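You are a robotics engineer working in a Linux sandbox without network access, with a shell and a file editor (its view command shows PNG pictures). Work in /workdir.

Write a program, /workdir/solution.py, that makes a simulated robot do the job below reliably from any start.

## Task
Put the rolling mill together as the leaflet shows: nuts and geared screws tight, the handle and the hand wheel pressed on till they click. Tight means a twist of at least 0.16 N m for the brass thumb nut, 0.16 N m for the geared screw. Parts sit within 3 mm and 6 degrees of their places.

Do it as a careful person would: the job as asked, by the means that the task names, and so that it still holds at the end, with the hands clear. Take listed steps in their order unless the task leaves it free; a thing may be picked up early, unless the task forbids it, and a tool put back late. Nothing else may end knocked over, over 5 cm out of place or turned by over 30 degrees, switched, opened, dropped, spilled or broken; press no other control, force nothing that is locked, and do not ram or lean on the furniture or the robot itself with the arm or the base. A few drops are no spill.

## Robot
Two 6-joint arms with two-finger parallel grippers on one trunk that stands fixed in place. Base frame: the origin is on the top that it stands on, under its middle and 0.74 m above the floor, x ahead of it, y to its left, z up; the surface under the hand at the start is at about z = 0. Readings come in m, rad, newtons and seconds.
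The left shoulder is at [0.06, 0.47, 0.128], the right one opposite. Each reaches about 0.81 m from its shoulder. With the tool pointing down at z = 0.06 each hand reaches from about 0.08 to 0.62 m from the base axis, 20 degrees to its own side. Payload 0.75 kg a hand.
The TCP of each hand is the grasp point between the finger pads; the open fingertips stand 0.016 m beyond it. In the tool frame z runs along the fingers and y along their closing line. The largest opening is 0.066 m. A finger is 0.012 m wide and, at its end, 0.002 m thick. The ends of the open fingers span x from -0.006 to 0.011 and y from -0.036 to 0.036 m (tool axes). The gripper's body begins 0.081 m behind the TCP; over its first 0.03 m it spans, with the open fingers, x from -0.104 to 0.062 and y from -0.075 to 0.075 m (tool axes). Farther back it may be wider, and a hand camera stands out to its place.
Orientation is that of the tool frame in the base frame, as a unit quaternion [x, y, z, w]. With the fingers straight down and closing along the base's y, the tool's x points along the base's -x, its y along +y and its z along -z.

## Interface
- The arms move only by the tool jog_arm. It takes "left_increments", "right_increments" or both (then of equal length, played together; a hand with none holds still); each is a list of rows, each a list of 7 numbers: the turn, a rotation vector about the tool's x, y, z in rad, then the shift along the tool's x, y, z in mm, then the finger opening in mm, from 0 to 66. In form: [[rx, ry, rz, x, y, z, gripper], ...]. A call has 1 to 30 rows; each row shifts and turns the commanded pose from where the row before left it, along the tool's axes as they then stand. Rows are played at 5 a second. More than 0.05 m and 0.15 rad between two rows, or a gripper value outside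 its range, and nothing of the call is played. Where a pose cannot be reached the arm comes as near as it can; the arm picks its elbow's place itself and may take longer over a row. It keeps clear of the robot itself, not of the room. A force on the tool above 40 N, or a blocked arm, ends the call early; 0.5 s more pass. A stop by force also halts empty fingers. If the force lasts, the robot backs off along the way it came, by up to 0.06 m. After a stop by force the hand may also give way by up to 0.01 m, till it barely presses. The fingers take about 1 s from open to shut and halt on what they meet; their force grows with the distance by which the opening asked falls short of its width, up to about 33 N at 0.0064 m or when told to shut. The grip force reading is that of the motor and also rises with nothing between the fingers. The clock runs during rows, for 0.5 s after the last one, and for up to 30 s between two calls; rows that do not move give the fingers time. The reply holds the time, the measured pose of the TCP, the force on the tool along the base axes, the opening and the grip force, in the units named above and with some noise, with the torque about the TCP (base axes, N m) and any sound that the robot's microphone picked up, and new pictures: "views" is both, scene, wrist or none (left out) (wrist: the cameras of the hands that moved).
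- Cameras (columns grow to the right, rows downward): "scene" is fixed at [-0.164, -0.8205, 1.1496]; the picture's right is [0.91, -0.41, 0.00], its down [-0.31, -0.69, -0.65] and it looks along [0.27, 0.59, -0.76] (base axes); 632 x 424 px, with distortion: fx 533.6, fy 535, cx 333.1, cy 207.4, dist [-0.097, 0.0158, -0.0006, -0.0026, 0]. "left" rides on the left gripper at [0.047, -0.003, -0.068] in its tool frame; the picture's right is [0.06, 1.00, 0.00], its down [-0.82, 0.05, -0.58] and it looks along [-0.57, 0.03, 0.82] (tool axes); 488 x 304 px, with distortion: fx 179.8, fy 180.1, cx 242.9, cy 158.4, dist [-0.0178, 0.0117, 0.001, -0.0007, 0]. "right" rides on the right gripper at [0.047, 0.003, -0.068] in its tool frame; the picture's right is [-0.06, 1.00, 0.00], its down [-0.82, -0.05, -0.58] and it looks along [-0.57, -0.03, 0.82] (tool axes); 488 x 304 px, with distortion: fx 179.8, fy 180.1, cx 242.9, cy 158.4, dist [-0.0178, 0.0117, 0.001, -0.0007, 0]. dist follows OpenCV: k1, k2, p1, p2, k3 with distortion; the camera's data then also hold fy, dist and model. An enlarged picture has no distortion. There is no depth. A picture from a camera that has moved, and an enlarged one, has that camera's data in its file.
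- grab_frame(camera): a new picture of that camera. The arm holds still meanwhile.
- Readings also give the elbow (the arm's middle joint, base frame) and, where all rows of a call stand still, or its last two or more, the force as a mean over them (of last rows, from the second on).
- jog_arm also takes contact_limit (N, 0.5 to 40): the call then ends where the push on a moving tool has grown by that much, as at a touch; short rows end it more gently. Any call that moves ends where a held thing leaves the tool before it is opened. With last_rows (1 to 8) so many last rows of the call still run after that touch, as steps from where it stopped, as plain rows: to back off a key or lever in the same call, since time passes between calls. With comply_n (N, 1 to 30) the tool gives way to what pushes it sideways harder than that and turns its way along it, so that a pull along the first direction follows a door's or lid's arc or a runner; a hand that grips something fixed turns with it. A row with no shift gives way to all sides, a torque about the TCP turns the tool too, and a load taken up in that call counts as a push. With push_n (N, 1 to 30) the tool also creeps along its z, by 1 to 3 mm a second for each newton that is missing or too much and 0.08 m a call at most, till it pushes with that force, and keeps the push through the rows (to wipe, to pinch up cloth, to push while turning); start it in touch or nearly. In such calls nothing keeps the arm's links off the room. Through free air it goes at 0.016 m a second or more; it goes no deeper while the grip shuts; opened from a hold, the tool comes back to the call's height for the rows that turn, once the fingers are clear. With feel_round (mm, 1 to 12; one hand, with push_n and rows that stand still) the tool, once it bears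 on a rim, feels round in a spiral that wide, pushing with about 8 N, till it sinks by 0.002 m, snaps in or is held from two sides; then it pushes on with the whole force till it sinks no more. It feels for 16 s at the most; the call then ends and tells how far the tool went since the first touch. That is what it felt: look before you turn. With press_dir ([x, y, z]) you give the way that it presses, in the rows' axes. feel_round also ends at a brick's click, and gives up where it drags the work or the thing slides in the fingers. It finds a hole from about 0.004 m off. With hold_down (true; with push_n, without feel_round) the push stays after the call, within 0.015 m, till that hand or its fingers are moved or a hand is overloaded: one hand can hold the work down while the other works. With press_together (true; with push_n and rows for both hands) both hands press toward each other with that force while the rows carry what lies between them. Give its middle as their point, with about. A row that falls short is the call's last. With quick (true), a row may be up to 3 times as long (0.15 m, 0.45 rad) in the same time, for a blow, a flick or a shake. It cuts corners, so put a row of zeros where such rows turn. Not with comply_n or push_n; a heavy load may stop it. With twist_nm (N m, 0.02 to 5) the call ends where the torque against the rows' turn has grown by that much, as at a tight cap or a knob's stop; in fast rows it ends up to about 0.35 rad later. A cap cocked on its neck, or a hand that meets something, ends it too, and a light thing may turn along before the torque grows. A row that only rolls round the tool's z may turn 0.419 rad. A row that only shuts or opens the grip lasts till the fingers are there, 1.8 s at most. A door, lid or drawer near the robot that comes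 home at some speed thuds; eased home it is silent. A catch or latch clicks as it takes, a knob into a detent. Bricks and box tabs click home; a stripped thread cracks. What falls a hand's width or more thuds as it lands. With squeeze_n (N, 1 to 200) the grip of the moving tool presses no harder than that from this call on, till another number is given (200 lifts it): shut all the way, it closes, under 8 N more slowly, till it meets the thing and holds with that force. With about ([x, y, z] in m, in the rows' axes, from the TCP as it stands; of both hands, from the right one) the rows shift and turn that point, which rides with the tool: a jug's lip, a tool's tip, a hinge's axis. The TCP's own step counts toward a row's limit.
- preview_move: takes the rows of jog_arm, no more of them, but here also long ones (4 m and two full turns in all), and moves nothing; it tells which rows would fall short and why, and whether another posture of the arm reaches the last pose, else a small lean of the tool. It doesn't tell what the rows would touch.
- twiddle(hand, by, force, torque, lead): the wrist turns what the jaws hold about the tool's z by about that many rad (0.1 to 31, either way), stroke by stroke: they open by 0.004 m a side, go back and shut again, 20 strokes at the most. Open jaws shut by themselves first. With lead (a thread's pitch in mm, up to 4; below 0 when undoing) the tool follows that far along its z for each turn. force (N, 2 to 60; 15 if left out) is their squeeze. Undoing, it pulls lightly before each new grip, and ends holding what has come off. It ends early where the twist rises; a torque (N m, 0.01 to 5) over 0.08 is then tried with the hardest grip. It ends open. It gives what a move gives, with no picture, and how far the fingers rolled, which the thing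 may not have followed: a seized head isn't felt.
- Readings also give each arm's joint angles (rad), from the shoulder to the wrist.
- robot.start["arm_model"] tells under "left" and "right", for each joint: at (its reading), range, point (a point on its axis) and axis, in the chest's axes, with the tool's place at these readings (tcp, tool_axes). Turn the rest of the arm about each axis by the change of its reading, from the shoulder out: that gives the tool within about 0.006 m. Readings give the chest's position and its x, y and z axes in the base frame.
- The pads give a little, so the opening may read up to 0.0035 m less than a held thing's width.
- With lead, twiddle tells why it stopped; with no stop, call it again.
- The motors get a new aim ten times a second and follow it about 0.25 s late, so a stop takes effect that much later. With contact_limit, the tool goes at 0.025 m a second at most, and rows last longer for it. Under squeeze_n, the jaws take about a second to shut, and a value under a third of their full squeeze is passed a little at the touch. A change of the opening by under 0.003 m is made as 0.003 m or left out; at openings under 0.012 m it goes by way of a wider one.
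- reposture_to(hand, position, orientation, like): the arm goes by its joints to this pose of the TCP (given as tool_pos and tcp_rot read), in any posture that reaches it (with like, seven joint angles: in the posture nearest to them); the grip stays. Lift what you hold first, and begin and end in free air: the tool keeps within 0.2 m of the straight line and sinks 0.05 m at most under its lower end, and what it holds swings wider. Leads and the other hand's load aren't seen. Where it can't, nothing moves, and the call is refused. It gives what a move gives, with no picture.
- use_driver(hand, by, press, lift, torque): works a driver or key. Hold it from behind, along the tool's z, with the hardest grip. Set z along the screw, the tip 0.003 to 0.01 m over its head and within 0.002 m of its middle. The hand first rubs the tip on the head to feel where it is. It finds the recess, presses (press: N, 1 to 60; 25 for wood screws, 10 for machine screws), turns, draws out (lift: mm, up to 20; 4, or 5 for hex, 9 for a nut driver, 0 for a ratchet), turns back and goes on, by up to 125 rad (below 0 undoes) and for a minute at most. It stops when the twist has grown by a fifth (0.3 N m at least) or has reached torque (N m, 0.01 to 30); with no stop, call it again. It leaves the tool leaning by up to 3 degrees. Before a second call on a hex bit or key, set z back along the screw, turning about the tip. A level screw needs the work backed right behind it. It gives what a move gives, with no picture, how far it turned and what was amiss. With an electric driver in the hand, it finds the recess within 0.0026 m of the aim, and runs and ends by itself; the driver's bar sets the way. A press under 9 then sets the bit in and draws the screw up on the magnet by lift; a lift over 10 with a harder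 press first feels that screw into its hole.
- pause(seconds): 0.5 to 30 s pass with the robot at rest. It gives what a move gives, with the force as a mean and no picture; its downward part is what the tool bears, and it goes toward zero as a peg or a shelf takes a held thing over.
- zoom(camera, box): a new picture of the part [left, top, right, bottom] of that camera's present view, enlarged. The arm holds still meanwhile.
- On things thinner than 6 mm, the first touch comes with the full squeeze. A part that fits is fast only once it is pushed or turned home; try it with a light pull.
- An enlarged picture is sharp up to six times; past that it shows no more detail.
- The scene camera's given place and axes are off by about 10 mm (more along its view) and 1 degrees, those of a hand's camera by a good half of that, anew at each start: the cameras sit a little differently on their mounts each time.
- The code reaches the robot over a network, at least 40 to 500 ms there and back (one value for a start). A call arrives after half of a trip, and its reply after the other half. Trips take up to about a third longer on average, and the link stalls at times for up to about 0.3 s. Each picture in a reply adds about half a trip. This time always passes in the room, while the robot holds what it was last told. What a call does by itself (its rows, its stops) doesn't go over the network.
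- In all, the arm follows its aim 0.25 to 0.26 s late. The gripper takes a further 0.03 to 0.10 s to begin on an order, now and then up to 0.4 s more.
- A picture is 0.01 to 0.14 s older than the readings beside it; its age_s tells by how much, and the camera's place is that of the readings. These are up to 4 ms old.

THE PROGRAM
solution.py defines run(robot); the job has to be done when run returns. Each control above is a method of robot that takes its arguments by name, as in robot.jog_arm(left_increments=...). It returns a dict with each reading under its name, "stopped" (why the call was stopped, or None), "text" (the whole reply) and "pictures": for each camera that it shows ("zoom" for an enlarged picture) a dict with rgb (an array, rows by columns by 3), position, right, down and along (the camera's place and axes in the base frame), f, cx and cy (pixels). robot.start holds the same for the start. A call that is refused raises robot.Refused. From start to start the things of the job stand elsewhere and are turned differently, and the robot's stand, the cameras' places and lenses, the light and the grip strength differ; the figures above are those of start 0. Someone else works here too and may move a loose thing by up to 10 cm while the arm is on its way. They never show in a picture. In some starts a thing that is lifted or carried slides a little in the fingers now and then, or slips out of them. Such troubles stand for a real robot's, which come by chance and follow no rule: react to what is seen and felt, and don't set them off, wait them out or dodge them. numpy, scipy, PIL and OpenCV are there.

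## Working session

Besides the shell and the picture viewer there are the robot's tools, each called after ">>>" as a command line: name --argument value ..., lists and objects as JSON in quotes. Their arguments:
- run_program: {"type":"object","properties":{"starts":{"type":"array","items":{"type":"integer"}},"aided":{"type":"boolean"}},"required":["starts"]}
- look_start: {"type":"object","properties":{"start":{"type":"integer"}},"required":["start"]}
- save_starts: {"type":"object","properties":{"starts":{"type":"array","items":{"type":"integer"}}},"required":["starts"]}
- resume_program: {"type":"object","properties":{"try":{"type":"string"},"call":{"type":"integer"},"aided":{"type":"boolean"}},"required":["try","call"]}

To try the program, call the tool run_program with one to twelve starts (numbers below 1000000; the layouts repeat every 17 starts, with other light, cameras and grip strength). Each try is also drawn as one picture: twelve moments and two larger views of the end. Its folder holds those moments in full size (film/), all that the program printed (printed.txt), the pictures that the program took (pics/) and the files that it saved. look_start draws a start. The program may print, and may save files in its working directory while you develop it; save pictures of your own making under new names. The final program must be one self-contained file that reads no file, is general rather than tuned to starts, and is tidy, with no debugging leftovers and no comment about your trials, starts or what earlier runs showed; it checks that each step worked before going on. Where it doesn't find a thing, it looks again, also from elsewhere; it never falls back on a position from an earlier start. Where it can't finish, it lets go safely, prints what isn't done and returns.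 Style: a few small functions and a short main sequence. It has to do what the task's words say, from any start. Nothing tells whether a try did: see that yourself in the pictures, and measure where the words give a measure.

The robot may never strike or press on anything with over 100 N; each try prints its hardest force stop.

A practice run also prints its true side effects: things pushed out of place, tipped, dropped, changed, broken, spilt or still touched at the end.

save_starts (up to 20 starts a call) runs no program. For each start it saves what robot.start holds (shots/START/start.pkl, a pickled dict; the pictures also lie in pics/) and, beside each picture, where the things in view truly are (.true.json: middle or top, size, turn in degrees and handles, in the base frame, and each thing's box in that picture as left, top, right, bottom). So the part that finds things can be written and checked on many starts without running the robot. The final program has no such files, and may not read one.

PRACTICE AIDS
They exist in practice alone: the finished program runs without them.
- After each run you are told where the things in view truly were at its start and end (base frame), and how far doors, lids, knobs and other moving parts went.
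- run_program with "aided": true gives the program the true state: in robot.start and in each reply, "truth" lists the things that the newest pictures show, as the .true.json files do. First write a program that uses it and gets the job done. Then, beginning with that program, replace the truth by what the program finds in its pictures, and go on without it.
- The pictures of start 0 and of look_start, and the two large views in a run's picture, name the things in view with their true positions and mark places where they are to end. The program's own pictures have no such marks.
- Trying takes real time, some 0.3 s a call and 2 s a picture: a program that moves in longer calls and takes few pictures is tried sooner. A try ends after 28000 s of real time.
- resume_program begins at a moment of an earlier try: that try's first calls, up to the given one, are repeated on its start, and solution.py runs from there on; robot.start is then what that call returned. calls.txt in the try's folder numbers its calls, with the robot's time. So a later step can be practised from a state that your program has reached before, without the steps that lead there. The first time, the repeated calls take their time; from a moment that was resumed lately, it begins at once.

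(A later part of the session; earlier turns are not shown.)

```bash
cd /workdir/dev; ls; cat sv.py; python sv.py 3 1 031_116 165-180
```

```text
arm.py
bw.py
cal1.pkl
cal1.py
cal2.py
calib.py
crop.py
devlib.py
doc.py
dry.py
e1.py
e2.py
e3.py
e30.py
e31.py
e32.py
e4.py
e5.py
e6.py
e7.py
ed.py
explore_lib.py
final.py
fr1.py
geom.py
grasp.py
harness.py
head.py
jg.py
kin.py
kin2.py
kinds.py
kinem.py
lib.py
logger.py
lv.py
m_blocks.py
m_board.py
m_cog.py
m_cog2.py
m_fing.py
m_frame.py
m_han.py
m_leaf.py
m_rest.py
main.py
meas2.py
measure.py
mk.sh
mock.py
mos.py
o.sh
old
ov.sh
parts.py
plan.py
plot.py
sag.py
sag2.py
sag3.py
sag4.py
shape.py
showlog.py
sight.py
st1.py
st2.py
st3.py
start.py
steps.py
stiff.py
stiff2.py
survey.py
sv.py
t1.py
t10.py
t11.py
t12.py
t13.py
t14.py
t15.py
t16.py
t17.py
t18.py
t19.py
t2.py
t20.py
t21.py
t22.py
t23.py
t24.py
t25.py
t26.py
t27.py
t28.py
t29.py
t3.py
t30.py
t31.py
t32.py
t33.py
t34.py
t35.py
t36.py
t4.py
t5.py
t6.py
t7.py
t8.py
t9.py
tp.py
tp2.py
view.py
world.py
world0.pkl
world1.pkl
world10.pkl
world11.pkl
world12.pkl
world13.pkl
world14.pkl
world2.pkl
world3.pkl
world4.pkl
world5.pkl
world6.pkl
world7.pkl
world8.pkl
world9.pkl
x1.py
x2.py
x3.py
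x4.py
x5.py
x6.py
x7.py
"""sv.py RUNDIR cols scale n n n-m ... -> pics/m.png"""
import sys,cv2,glob
sys.path.insert(0,'/workdir/dev'); from showlog import sheet
ims=[];d=None
for a in sys.argv[3:]:
    if '_' in a: d=glob.glob(f'/workdir/runs/*{a.replace("_","_start")}')[0]; continue
    r=[int(x) for x in a.split('-')]
    ims+=[im[...,::-1] for n in range(r[0],r[-1]+1) if (im:=cv2.imread(f'{d}/views/{n:03d}.jpg')) is not None]
sheet(ims,'/workdir/pics/m.png',int(sys.argv[1]),float(sys.argv[2]))
```

```bash
cd /workdir/dev; cat plan.py
```

```text
# ---------------------------------------------------------------- taking and putting

def reach_for(cell, carry):
    """Bring the open fingers round the part, looking at it on the way; whether it lies as the plan took it to."""
    arm, thing, hold = carry.arm, carry.source.thing, carry.grasp.tool
    arm.opening, thing.pose = carry.take[2], carry.take[1] @ inv(hold)
    cell.travel(arm, arm.eased(thing.pose @ hold @ shift(z=-65)))
    believed = Thing(thing.kind, thing.pose)
    if not (thing.sure or cell.identify(arm, thing, 0.44)):
        raise Mishap(f'the {thing.kind.name} is not there')
    if thing.kind is not believed.kind or angle_between(thing.pose, believed.pose) > 6 or np.linalg.norm(thing.middle - believed.middle) > 8:
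        return False
    arm.go(arm.eased(thing.pose @ hold @ shift(z=-25)), within=3)
    if not cell.see_part(arm, thing, [thing.pose]):
        raise Mishap(f'the {thing.kind.name} is not where it was')
    arm.go(thing.pose @ hold, within=1.3, tries=3, pace=10, **{'contact_limit': 20} if carry.source.margin < 0 else {})
    say('  at part', round(thing.share, 2), dif(thing.pose @ hold, arm.tool), arm.force)
    if arm.off(thing.pose @ hold) > 4:
        raise Mishap(f'the hand does not get to the {thing.kind.name}')
    if carry.grasp.grazes:
        arm.go(shift(z=-2.5) @ thing.pose @ hold, tries=1, pace=3, touching=True)
        arm.push(6, -Z, 5)
        say('  grazed', dif(thing.pose @ hold, arm.tool), arm.force)
    return True


def lift(cell, carry):
    """Shut the fingers on the part and lift it."""
    arm, thing, grip = carry.arm, carry.source.thing, inv(carry.arm.tool) @ carry.source.thing.pose
    arm.grip(0.0, rest=2, squeeze_n=200)
    say('  gripped', round(arm.width, 2), 'of', carry.grasp.width, 'force', arm.reply[arm.name + '_finger_force'])
    if abs(arm.width - carry.grasp.width + 0.5) > 3:
        raise Mishap(f'the fingers missed the {thing.kind.name}')
    thing.grip, thing.sure = shift(y=-apply(grip @ carry.grasp.tool, (2.5, 0, 13))[1]) @ grip, False
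    arm.held, arm.hold = thing, arm.width
    if arm.go(pose(carry.source.way * max(40, carry.source.heights[-1])) @ arm.tool, tries=1, pace=15, contact_limit=25):
        let_go(arm, carry.take[2])
        raise Mishap(f'the {thing.kind.name} is stuck')
    before = thing.grip  #dbg
    cell.see_load(arm)
    say('  in hand', round(thing.share, 2), round(arm.width, 2), dif(before, thing.grip))


def let_go(arm, opening):
    thing, arm.held = arm.held, None
    thing.pose, thing.grip = arm.tool @ thing.grip, None
    arm.grip(opening, rest=2)


def withdraw(cell, arm, way, far):
    """Draw the open hand back from what it has let go, along its own axis or along `way`, whichever is freer."""
    ways = (-arm.tool[:3, 2], way)
    rooms = [sum(cell.room(pose(each * h) @ arm.tool, arm.opening, most=2) for h in (6, 12, 20, 30)) for each in ways]
    arm.go(arm.eased(pose(ways[int(rooms[1] > rooms[0] + 1)] * far) @ arm.tool), tries=1, pace=15)


def set_down(cell, arm, where, opening):
    """Stand the held part on the table in this pose."""
    thing = arm.held
    cell.travel(arm, arm.eased(shift(z=45) @ where @ inv(thing.grip)))
    cell.see_load(arm)
    arm.go(shift(z=8) @ where @ inv(thing.grip), pace=15)
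    for _ in range(2):
        if (arm.tool @ thing.grip)[2, 3] > where[2, 3] + 1.5:
            arm.go(shift(z=-3) @ where @ inv(thing.grip), tries=1, pace=4, touching=True, contact_limit=20)
    say('  set down', dif(where, arm.tool @ thing.grip), arm.force)
    let_go(arm, opening)
    thing.pose = where
    withdraw(cell, arm, Z, 55)


def lay_aside(cell, arm):
    """Lay the held part on a free spot, whichever way up it is held; a hand that is nearly level is turned upright for that."""
    thing, turns = arm.held, np.array([spin(Z, turn) for turn in range(0, 360, 30)])
    tools, facing = [], pose(turn=arm.tool[:3, :3]) if angle(arm.tool[:3, 2], -Z) < 55 else DOWN
    for spot, T in itertools.product(free_spots(cell, thing), turns @ facing):
        low = min(apply(T @ thing.grip, thing.kind.shape.skin)[:, 2].min(), apply(T, hand_shape(round(arm.width)).skin)[:, 2].min() - 3)
        tools.append(shift(*spot, -low) @ T)
    tools.sort(key=lambda T: float(arm.effort(T)))
    tool = next((T for T in tools if cell.room(shift(z=10) @ T, min(arm.width + 16, OPEN)) > 8), tools[0])
    set_down(cell, arm, tool @ thing.grip, arm.width + 16)


class Fitting:
    """A held part on its way into its seat. `bias` is how far beside the seat as it was seen the part is aimed."""

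    def __init__(self, cell, carry, step):
        self.cell, self.arm, self.thing, self.step = cell, carry.arm, carry.arm.held, step
        self.seat = step.seat @ inv(carry.target.pose) @ carry.put[1] @ inv(carry.grasp.tool)
        self.planned, self.release, self.bias = carry.put[1], carry.put[3], np.zeros(3)

    @property
    def way(self):
        return self.cell.frame.pose[:3, :3] @ self.step.way

    @property
    def offset(self):
        """From the seat to the part, in the frame's axes."""
        return (inv(self.cell.frame.pose) @ self.arm.tool @ self.thing.grip)[:3, 3] - self.seat[:3, 3] - self.bias

    @property
    def height(self):
        return self.offset @ self.step.way

    @property
    def aside(self):
        return np.linalg.norm(np.cross(self.offset, self.step.way))

    def aim(self, height, outward=0.0):
        return self.step.at(self.cell, pose(X * outward + self.bias) @ self.seat, height) @ inv(self.thing.grip)

    def approach(self):
        over = 160 - apply(self.seat, self.thing.kind.shape.skin)[:, 2].min() if self.step.way is Z else 0
        self.cell.travel(self.arm, self.arm.eased(self.aim(max(over, self.step.entry + 25))))
        if over > self.step.entry + 40:
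            self.look()

    def look(self):
        """Measure the mill and the part afresh."""
        f0, g0 = self.cell.frame.pose, self.thing.grip  #dbg
        if not self.cell.see_mill(self.arm):
            raise Mishap('the mill is not where it was')
        seen, last = self.cell.see_load(self.arm), self.aim(self.release)
        say('  look', seen, 'mill', round(self.cell.frame.share, 2), dif(f0, self.cell.frame.pose), 'load', round(self.thing.share, 2), dif(g0, self.thing.grip), self.offset)
        if not seen or angle_between(last, self.planned) > 8 and (
                not self.arm.reaches(last) or self.cell.room(last, self.arm.width + 4, most=2) < -2):
            raise Mishap(f'the {self.thing.kind.name} has shifted in the fingers')

    def line_up(self, farther):
        """Hold the part just before its first narrow place, as exactly as the camera and the joints allow.
        It is aimed so many mm farther from the camera, which judges distance least well."""
        ahead = (inv(self.cell.frame.pose) @ self.arm.camera)[:3, 2]
        self.bias = farther * unit(ahead - (ahead @ self.step.way) * self.step.way)
        self.arm.go(self.aim(self.step.entry + 12), within=3, pace=15)
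        self.look()
        for _ in range(4):
            self.arm.go(self.aim(min(self.height - 2, self.step.entry + 3) if self.aside < 2.5 else self.height), tries=1, pace=3, touching=self.height < self.step.entry + 1)
            say('  near', self.offset, angle_between(self.aim(0), self.arm.tool).round(2))
            if self.aside < 1.8 and self.height < self.step.entry + 5.5:
                break

    def sink(self, height, enough, pace, outward=0.0):
        """Move in to this height; whether the part got as far as `enough`. If it seems not to, it may have slid in the fingers."""
        for _ in range(2):
            before = self.height
            if before > enough:
                self.arm.go(self.aim(height, outward), tries=1, pace=pace, touching=True, contact_limit=16)
                say('  sink', self.offset, 'to', height, self.arm.force)
            if self.height > before - 6:
                break
        if self.height > enough:
            g0 = self.thing.grip  #dbg
            self.cell.see_load(self.arm)
            say('  short', round(self.thing.share, 2), dif(g0, self.thing.grip), self.offset)
        return self.height <= enough and self.aside < 7

    def feel(self, enough):
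        """Feel round for the way in; whether the part got as far as `enough`. Pressed far off its middle, a washer would tip."""
        if self.thing.kind is WASHER and self.height > self.step.entry - 3.5 and self.aside > 1.5:
            return False
        self.arm.push(6, -self.way, feel_round=3)
        say('  felt', self.offset, self.arm.force)
        self.arm.relax()
        say('  relaxed', self.offset, self.arm.force)
        return self.height <= enough and self.aside < 7

    def enter(self):
        """Move in till the part may be let go; whether it got there."""
        entered, deep, outward = self.step.entry - 3.5, self.release + 2.5, self.step.outward
        if not (self.sink(max(self.step.entry - 7, self.release - 1.5), entered, 3) or self.feel(entered)):
            return False
        for side in (1, -1, 1.6) if outward else (0,):
            if side not in (0, 1):
                self.arm.go(self.aim(self.height + 6, side * outward), tries=1, pace=3, touching=True)
            if self.sink(self.release - 1.5, deep, 7, side * outward):
                return True
        return self.feel(deep)

    def draw_out(self):
        """Go back to before the first narrow place; whether the part came along."""
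        self.arm.go(pose(self.way * (self.step.entry + 9 - self.height)) @ self.arm.tool, tries=2, pace=6, contact_limit=14)
        say('  drawn out', self.offset, self.arm.force)
        return self.height > self.step.entry


def insert(cell, carry, step):
    """Bring the held part into its seat and let it go there; gives the seat, turned as the part is.
    After pressing, the opened hand springs against the wheel; it is brought back so as not to drag the wheel off.
    From the handle the fingers back out before they rise, for they may lie under its bar."""
    fitting, arm = Fitting(cell, carry, step), carry.arm
    for each in cell.arms:
        each.clicked = False
    try:
        fitting.approach()
        for farther in (0, 0, 1.5, -1.5, 0):
            fitting.line_up(step.farther + farther)
            if fitting.enter() or not fitting.draw_out():
                break
        else:
            raise Mishap(f'the {step.kind.name} does not go in')
        if step.kind is WHEEL and fitting.height < step.rest + 4:
            press_home(cell, arm, -fitting.way, comply_n=2)
            arm.relax()
    except Slip:
        say('SLIP', fitting.offset)
        if fitting.aside > 15:
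            raise
    holding = arm.tool
    let_go(arm, carry.put[2])
    if step.kind is WHEEL and arm.off(holding) > 3.5:
        say('  sprang', dif(holding, arm.tool))
        arm.go(holding, within=2.5, tries=4, pace=6)
        say('  back', dif(holding, arm.tool), arm.force)
    if step.kind is HANDLE:
        arm.go(arm.tool @ shift(z=-19), pace=8)
        say('  backed out', dif(holding, arm.tool), arm.force)
    withdraw(cell, arm, fitting.way, 35)
    return fitting.seat


def inspect(cell, step, thing, seat, rest):
    """Look whether a part stands in its seat at the height `rest`, and again from elsewhere if it seems not to.
    It is left with the pose in which it was seen."""
    arm, found, spins = cell.busy, None, step.kind is HANDLE and rest > 0
    stands = [(rest, 0)] + [(h, 0) for h in {*np.arange(5, 21, 5.0), step.entry} if rest + 3 < h <= step.entry]
    stands += [(rest, turn) for turn in range(-85, 90, 10) if step.kind is HANDLE]
    for look in range(3):
        thing.pose = step.at(cell, seat, rest)
        cell.view_from_best(arm, thing, elsewhere=look > 0)
        cell.see_mill(arm)
        aimed, way = Thing(thing.kind, step.at(cell, seat, rest)), cell.frame.pose[:3, :3] @ step.way
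        guesses = [step.at(cell, seat, height) @ spin(Z, turn) for height, turn in stands]
        if cell.see_part(arm, thing, guesses, 0.7 + 1.8 * np.abs(way), (1, 1, 3) if step.kind is HANDLE else 3):
            offset = thing.middle - aimed.middle
            say('  inspect', round(thing.share, 2), cell.frame.pose[:3, :3].T @ offset, dif(aimed.pose, thing.pose)[3:])
            turn = np.degrees(np.abs(step_of(inv(aimed.pose) @ thing.pose)[3:]))
            if offset @ way < 2.8 and np.linalg.norm(np.cross(offset, way)) < 2.8 and (turn < (7, 7, 180 if spins else 5)).all():
                return True
            if found is not None:
                return False
            found = thing.pose
        elif not cell.frame.sure:
            cell.find_mill(arm)
    if found is None:
        raise Mishap(f'the {step.kind.name} is not in the mill')
    thing.pose = found
    return False


# ---------------------------------------------------------------- screwing and pressing home

THREADS = {NUT: (1.25, 21.6, 5, 15), SCREW: (1.5, 49, 41, 8)}  # lead, width of the head, height of the fingertips, light squeeze
STROKE, FREE_RUN = 5.2, 34.0  # rad: one turn of the wrist, and how far a thread surely runs before it seats
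TIGHT, ENOUGH = 0.25, 0.19  # N m: the twist aimed at, and the least that will do if the fingers slip


def press_home(cell, arm, way, **options):
    """Press harder and harder till it clicks, or till the hand has gone too far for that."""
    start = arm.tool[:3, 3]
    for force in (12, 16, 20, 24, 27, 30):
        if not cell.clicked and np.linalg.norm(arm.tool[:3, 3] - start) < 12:
            arm.push(force, way, 8, **options)
            say('  pressed', force, arm.tool[:3, 3], arm.force, arm.clicked)


def come_over(cell, step, thing, tip, opening, roll):
    """Bring a hand upright over a part in the mill, with its last joint at `roll`, and look at the part from there.
    Gives the arm and the pose in which the fingertips are at the part's height `tip`."""
    upright = shift(*thing.pose[:3, 3] + Z * (tip + 16)) @ DOWN
    arm = min(cell.arms, key=lambda each: backward(upright, each.side)[1])
    upright = upright @ spin(Z, np.degrees(arm.side * arm.joints(upright)[5] + roll))
    if step.kind.turn:
        upright = nearest([pose(upright[:3, 3], flattened(thing.pose)[:3, :3]) @ DOWN @ spin(Z, turn) for turn in (0, 180)], upright)
    arm.opening, hold = opening, inv(pose(thing.pose[:3, 3])) @ upright
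    cell.travel(arm, arm.eased(shift(z=40) @ upright))
    arm.go(arm.eased(shift(z=22) @ upright), within=3)
    before = thing.pose  #dbg
    if not cell.see_part(arm, thing, [thing.pose], (3, 3, 1)):
        raise Mishap(f'the {step.kind.name} is not where it was')
    say('  over', arm.name, round(thing.share, 2), dif(before, thing.pose))
    return arm, pose(thing.pose[:3, 3]) @ hold


def clasp(arm, width, squeeze):
    """Shut the fingers on a head of about this width."""
    arm.grip(0.0, rest=1 + (squeeze > 30), squeeze_n=squeeze)
    if arm.width < width - 7:
        raise Mishap('the fingers missed the head')


def run_down(arm, width, squeeze, fast):
    """One stroke with a light grip, of which so many rad go fast; whether the twist rose."""
    clasp(arm, width, squeeze)
    return any(arm.roll(turn, pace, twist_nm=0.1) for turn, pace in ((fast, 0.41), (STROKE - fast, 0.1)) if turn > 0.05)


def pull_tight(arm, width):
    """Turn on in small steps with the hardest grip; the highest twist felt beyond the wrist's own friction."""
    arm.roll(0.06, 0.1)
    friction, peak = max(arm.twist, 0.0), 0.0
    log = []  #dbg
    clasp(arm, width, 200)
    for k in range(16):
        if peak < TIGHT and (k < 10 or peak > 0.1):
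            arm.roll(0.025 if arm.twist > friction + 0.07 else 0.04, 0.1)
            peak = max(peak, arm.twist - friction)
            log.append(round(float(arm.twist), 2))  #dbg
    say('  pulled', round(friction, 2), log, round(arm.width, 1))
    return peak


def come_to(arm, goal, within):
    """Bring the open fingers to their place round a head, if they are off it."""
    if arm.off(goal) > within:
        arm.adjust(goal)
    if arm.off(goal) > 4.5:
        raise Mishap('the fingers do not get round the head')


def tighten(cell, step, thing):
    """Run a nut or a screw down its thread and pull it tight; whether it is tight."""
    lead, width, tip, squeeze = THREADS[step.kind]
    left = np.clip((inv(cell.frame.pose) @ thing.pose)[2, 3] - step.seat[2, 3], 0, step.rest + 1)
    arm, start = come_over(cell, step, thing, tip, width + 12, -STROKE / 2)
    turned, peaks, seated = 0.0, [0.0], False
    arm.settle()
    for _ in range(18):
        goal = shift(z=-min(lead * turned / 2 / np.pi, left)) @ start
        come_to(arm, goal, 1.8)
        before = arm.q[5]
        d0 = dif(goal, arm.tool)  #dbg
        if seated:
            peaks.append(pull_tight(arm, width))
            seated = peaks[-1] > 0.1
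        else:
            seated = run_down(arm, width, squeeze, np.clip(FREE_RUN - turned, 0, STROKE)) or turned > FREE_RUN
        turn = abs(arm.q[5] - before)
        say('  stroke', d0[:3], round(turned + turn, 1), seated, 'w', round(arm.width, 1), 'twist', round(arm.twist, 2), arm.tool[:3, 3] - goal[:3, 3])
        arm.grip(width + 12, squeeze_n=200)
        if max(peaks) > (TIGHT if len(peaks) < 4 else ENOUGH) or len(peaks) > 6:
            break
        if arm.tool[2, 3] < goal[2, 3] - 3:
            arm.adjust(shift(z=3) @ arm.tool)
        if arm.roll(-turn, 0.41, twist_nm=0.16):
            raise Mishap('the open fingers catch on something')
        if not seated:
            arm.play([[0, 0, 0, 0, 0, lead * turn / 2 / np.pi]])
        turned += turn
    arm.go(arm.eased(shift(z=30) @ arm.tool), tries=1)
    return max(peaks) > ENOUGH


def square_handle(cell, arm, thing, touch):
    """Turn the loose handle by its hub till its bar lies along the mill; gives the hand's pose `touch`, turned with it."""
    for _ in range(4):
        guesses = [flattened(thing.pose, thing.pose[2, 3]) @ spin(Z, turn) for turn in range(-90, 90, 15)]
        cell.see_mill(arm)
        if not cell.see_part(arm, thing, guesses, (2, 2, 1), (1, 1, 5)):
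            break
        turn = (heading_of(inv(cell.frame.pose) @ thing.pose) + 90) % 180 - 90
        touch = nearest([pose(touch[:3, 3], flattened(thing.pose)[:3, :3]) @ DOWN @ spin(Z, half) for half in (0, 180)], touch)
        say('  handle turn', round(turn, 1), round(thing.share, 2), round(cell.frame.share, 2))
        if abs(turn) < 2:
            return touch
        arm.go(arm.eased(shift(z=22) @ touch), within=3)
        arm.go(shift(z=-8) @ touch, within=1.2, tries=3, pace=6)
        arm.grip(0.0, squeeze_n=15)
        arm.roll(np.radians(turn), 0.05)
        arm.grip(40, squeeze_n=200)
        touch, thing.pose = touch @ spin(Z, turn), thing.pose @ spin(Z, -turn)
        arm.go(arm.eased(shift(z=22) @ touch), within=3)
    if abs((heading_of(inv(cell.frame.pose) @ thing.pose) + 90) % 180 - 90) > 3.5:
        raise Mishap('the handle does not lie along the mill')
    return touch


def press_handle(cell, step, thing):
    """Press the handle home with the tips of the shut fingers; whether it clicked."""
    arm, touch = come_over(cell, step, thing, 25.5, 40, 0)
    if not cell.clicked:
        touch = square_handle(cell, arm, thing, touch)
    arm.grip(0.0, squeeze_n=200)
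    arm.go(touch @ shift(-4, 0, -3), pace=6, tries=3, within=1.5, touching=True)
    press_home(cell, arm, -Z)
    arm.go(arm.eased(shift(z=30) @ arm.tool), tries=1)
    arm.opening = 40
    return cell.clicked


def press_wheel(cell, step, thing):
    """Press the wheel home with a fingertip on each side of its hole; whether it clicked."""
    face, way = cell.frame.pose @ shift(*step.seat[:3, 3] + X * (step.rest + 21.6)), cell.frame.pose[:3, 0]
    options = [(arm, face @ spin(Y, lean) @ DOWN @ spin(Z, roll) @ shift(-edge, 0, -16))
               for arm in cell.arms for lean in (55, 45, 35) for roll, edge in ((0, 9), (180, -1))]
    arm, touch = min(options, key=lambda each: each[0].effort(each[1]) / 10 + each[1][2, 2] * -3 - cell.room(pose(way * 12) @ each[1], 20, most=10))
    arm.opening = 20
    cell.travel(arm, arm.eased(pose(way * 25 + Z * 25) @ touch))
    if not cell.see_mill(arm):
        raise Mishap('the mill is not where it was')
    touch = cell.frame.pose @ shift(*step.seat[:3, 3] + X * (step.rest + 21.6)) @ inv(face) @ touch
    arm.go(pose(way * 12) @ touch, pace=10)
    arm.go(pose(way * 2) @ touch, pace=4, tries=3, within=1.5, touching=True)
    say('  at wheel', touch[:3, 2], touch[:3, 0], dif(touch, arm.tool), arm.force)
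    press_home(cell, arm, -way, comply_n=2)
    arm.go(pose(way * 25) @ arm.tool)
    return cell.clicked


def fasten(cell, step, thing, seat):
    """Screw or press a part home from where it rests; whether it is fast and in its place."""
    for _ in range(4):
        try:
            fast = {HANDLE: press_handle, WHEEL: press_wheel}.get(step.kind, tighten)(cell, step, thing)
        except Mishap:
            say('MISHAP', sys.exc_info()[1])
            get_clear(cell.busy)
            fast = False
        if inspect(cell, step, thing, seat, 0) and fast:
            return True
    return False


# ---------------------------------------------------------------- the job

def get_clear(arm):
    """Open an empty hand and raise it."""
    if not arm.parked:
        arm.grip(max(arm.opening, arm.width + 12), squeeze_n=200)
        arm.go(arm.eased(shift(z=np.clip(260 - arm.tool[2, 3], 0, 60)) @ arm.tool), tries=1)


def recover(cell, arm, thing):
    """After a mishap with a part: get the hand free and forget where the part was. Gives the point to look near."""
    with contextlib.suppress(Mishap):
        if arm.held and arm.width > arm.hold - 4:
            lay_aside(cell, arm)
    with contextlib.suppress(Mishap):
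        if arm.held:
            thing.pose, thing.grip, arm.held = arm.tool @ thing.grip, None, None
        get_clear(arm)
    if not cell.frame.sure:
        cell.find_mill(arm)
    cell.things.remove(thing)
    if thing.share < 0.65:
        cell.doubted.append(thing)
    return thing.middle


def choose(cell, step):
    """The loose part to use for a step, or None. A bearing not yet seen from close by may be of either height."""
    things = [thing for thing in cell.loose() if thing.kind is step.kind or thing.kind in twins(step.kind) and not thing.sure]
    thing = min(things, default=None, key=lambda each: (each.kind is not step.kind, not each.sure,
                                                        np.linalg.norm(each.middle - apply(cell.frame.pose, step.seat[:3, 3]))))
    if thing:
        thing.kind = step.kind
    return thing


def bring(cell, step, carry, target):
    """Carry a part to its seat or to a stop on the way; gives the seat if it got there."""
    if not reach_for(cell, carry):
        return None
    lift(cell, carry)
    if carry.target is target:
        return insert(cell, carry, step)
    return set_down(cell, carry.arm, carry.put[1] @ inv(carry.grasp.tool), carry.put[2])


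def install(cell, step):
    """Carry out a step of the leaflet; whether it is done. A part that twice sits badly is taken out and looked at afresh."""
    lost, stuck, misfits = None, None, 0
    for _ in range(14):
        if not stuck and (lost is not None or not choose(cell, step)):
            search(cell, step.kind, lost)
        thing, lost = stuck or choose(cell, step), None
        if not thing or sum(arm.bumps for arm in cell.arms) > 6:
            say('none known')
            return False
        source, target = step.place(cell, thing, thing.pose) if stuck else Place(cell, thing, thing.pose), step.place(cell, thing)
        carry, stuck = stuck and misfits % 2 == 0 and part_way(source, target) or plan(source, target), None
        if not carry:
            say('no plan', thing.kind.name, thing.middle.round(), round(angle(thing.pose[:3, 2], Z)))
            cell.things.remove(thing)
            cell.doubted.append(thing)
            lost = thing.middle
            continue
        say('PLAN', thing.kind.name, thing.middle.round(), carry.arm.name, round(carry.cost, 1), 'w', carry.grasp.width, 'tilt', round(angle(carry.take[1][:3, 2], -Z)), round(angle(carry.put[1][:3, 2], -Z)), 'drop', round(carry.put[3], 1), 'direct' if carry.target is target else carry.target.pose[:3, 3], 'BOLD' * (source.margin < 0))
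        try:
            seat = bring(cell, step, carry, target)
            if seat is None:
                continue
            rest = 0 if step.kind is WHEEL and cell.clicked else step.rest
            if not inspect(cell, step, thing, seat, rest):
                stuck, thing.sure, misfits = thing, True, misfits + 1
                continue
            done = not rest or fasten(cell, step, thing, seat)
        except Mishap:
            say('MISHAP', sys.exc_info()[1], carry.arm.tool[:3, 3].round())
            carry.grasp.discourage()
            lost = recover(cell, cell.busy, thing)
            continue
        thing.seat = seat
        cell.place_mill(cell.frame.pose)
        cell.rebuild_mill()
        return done
    return False
```

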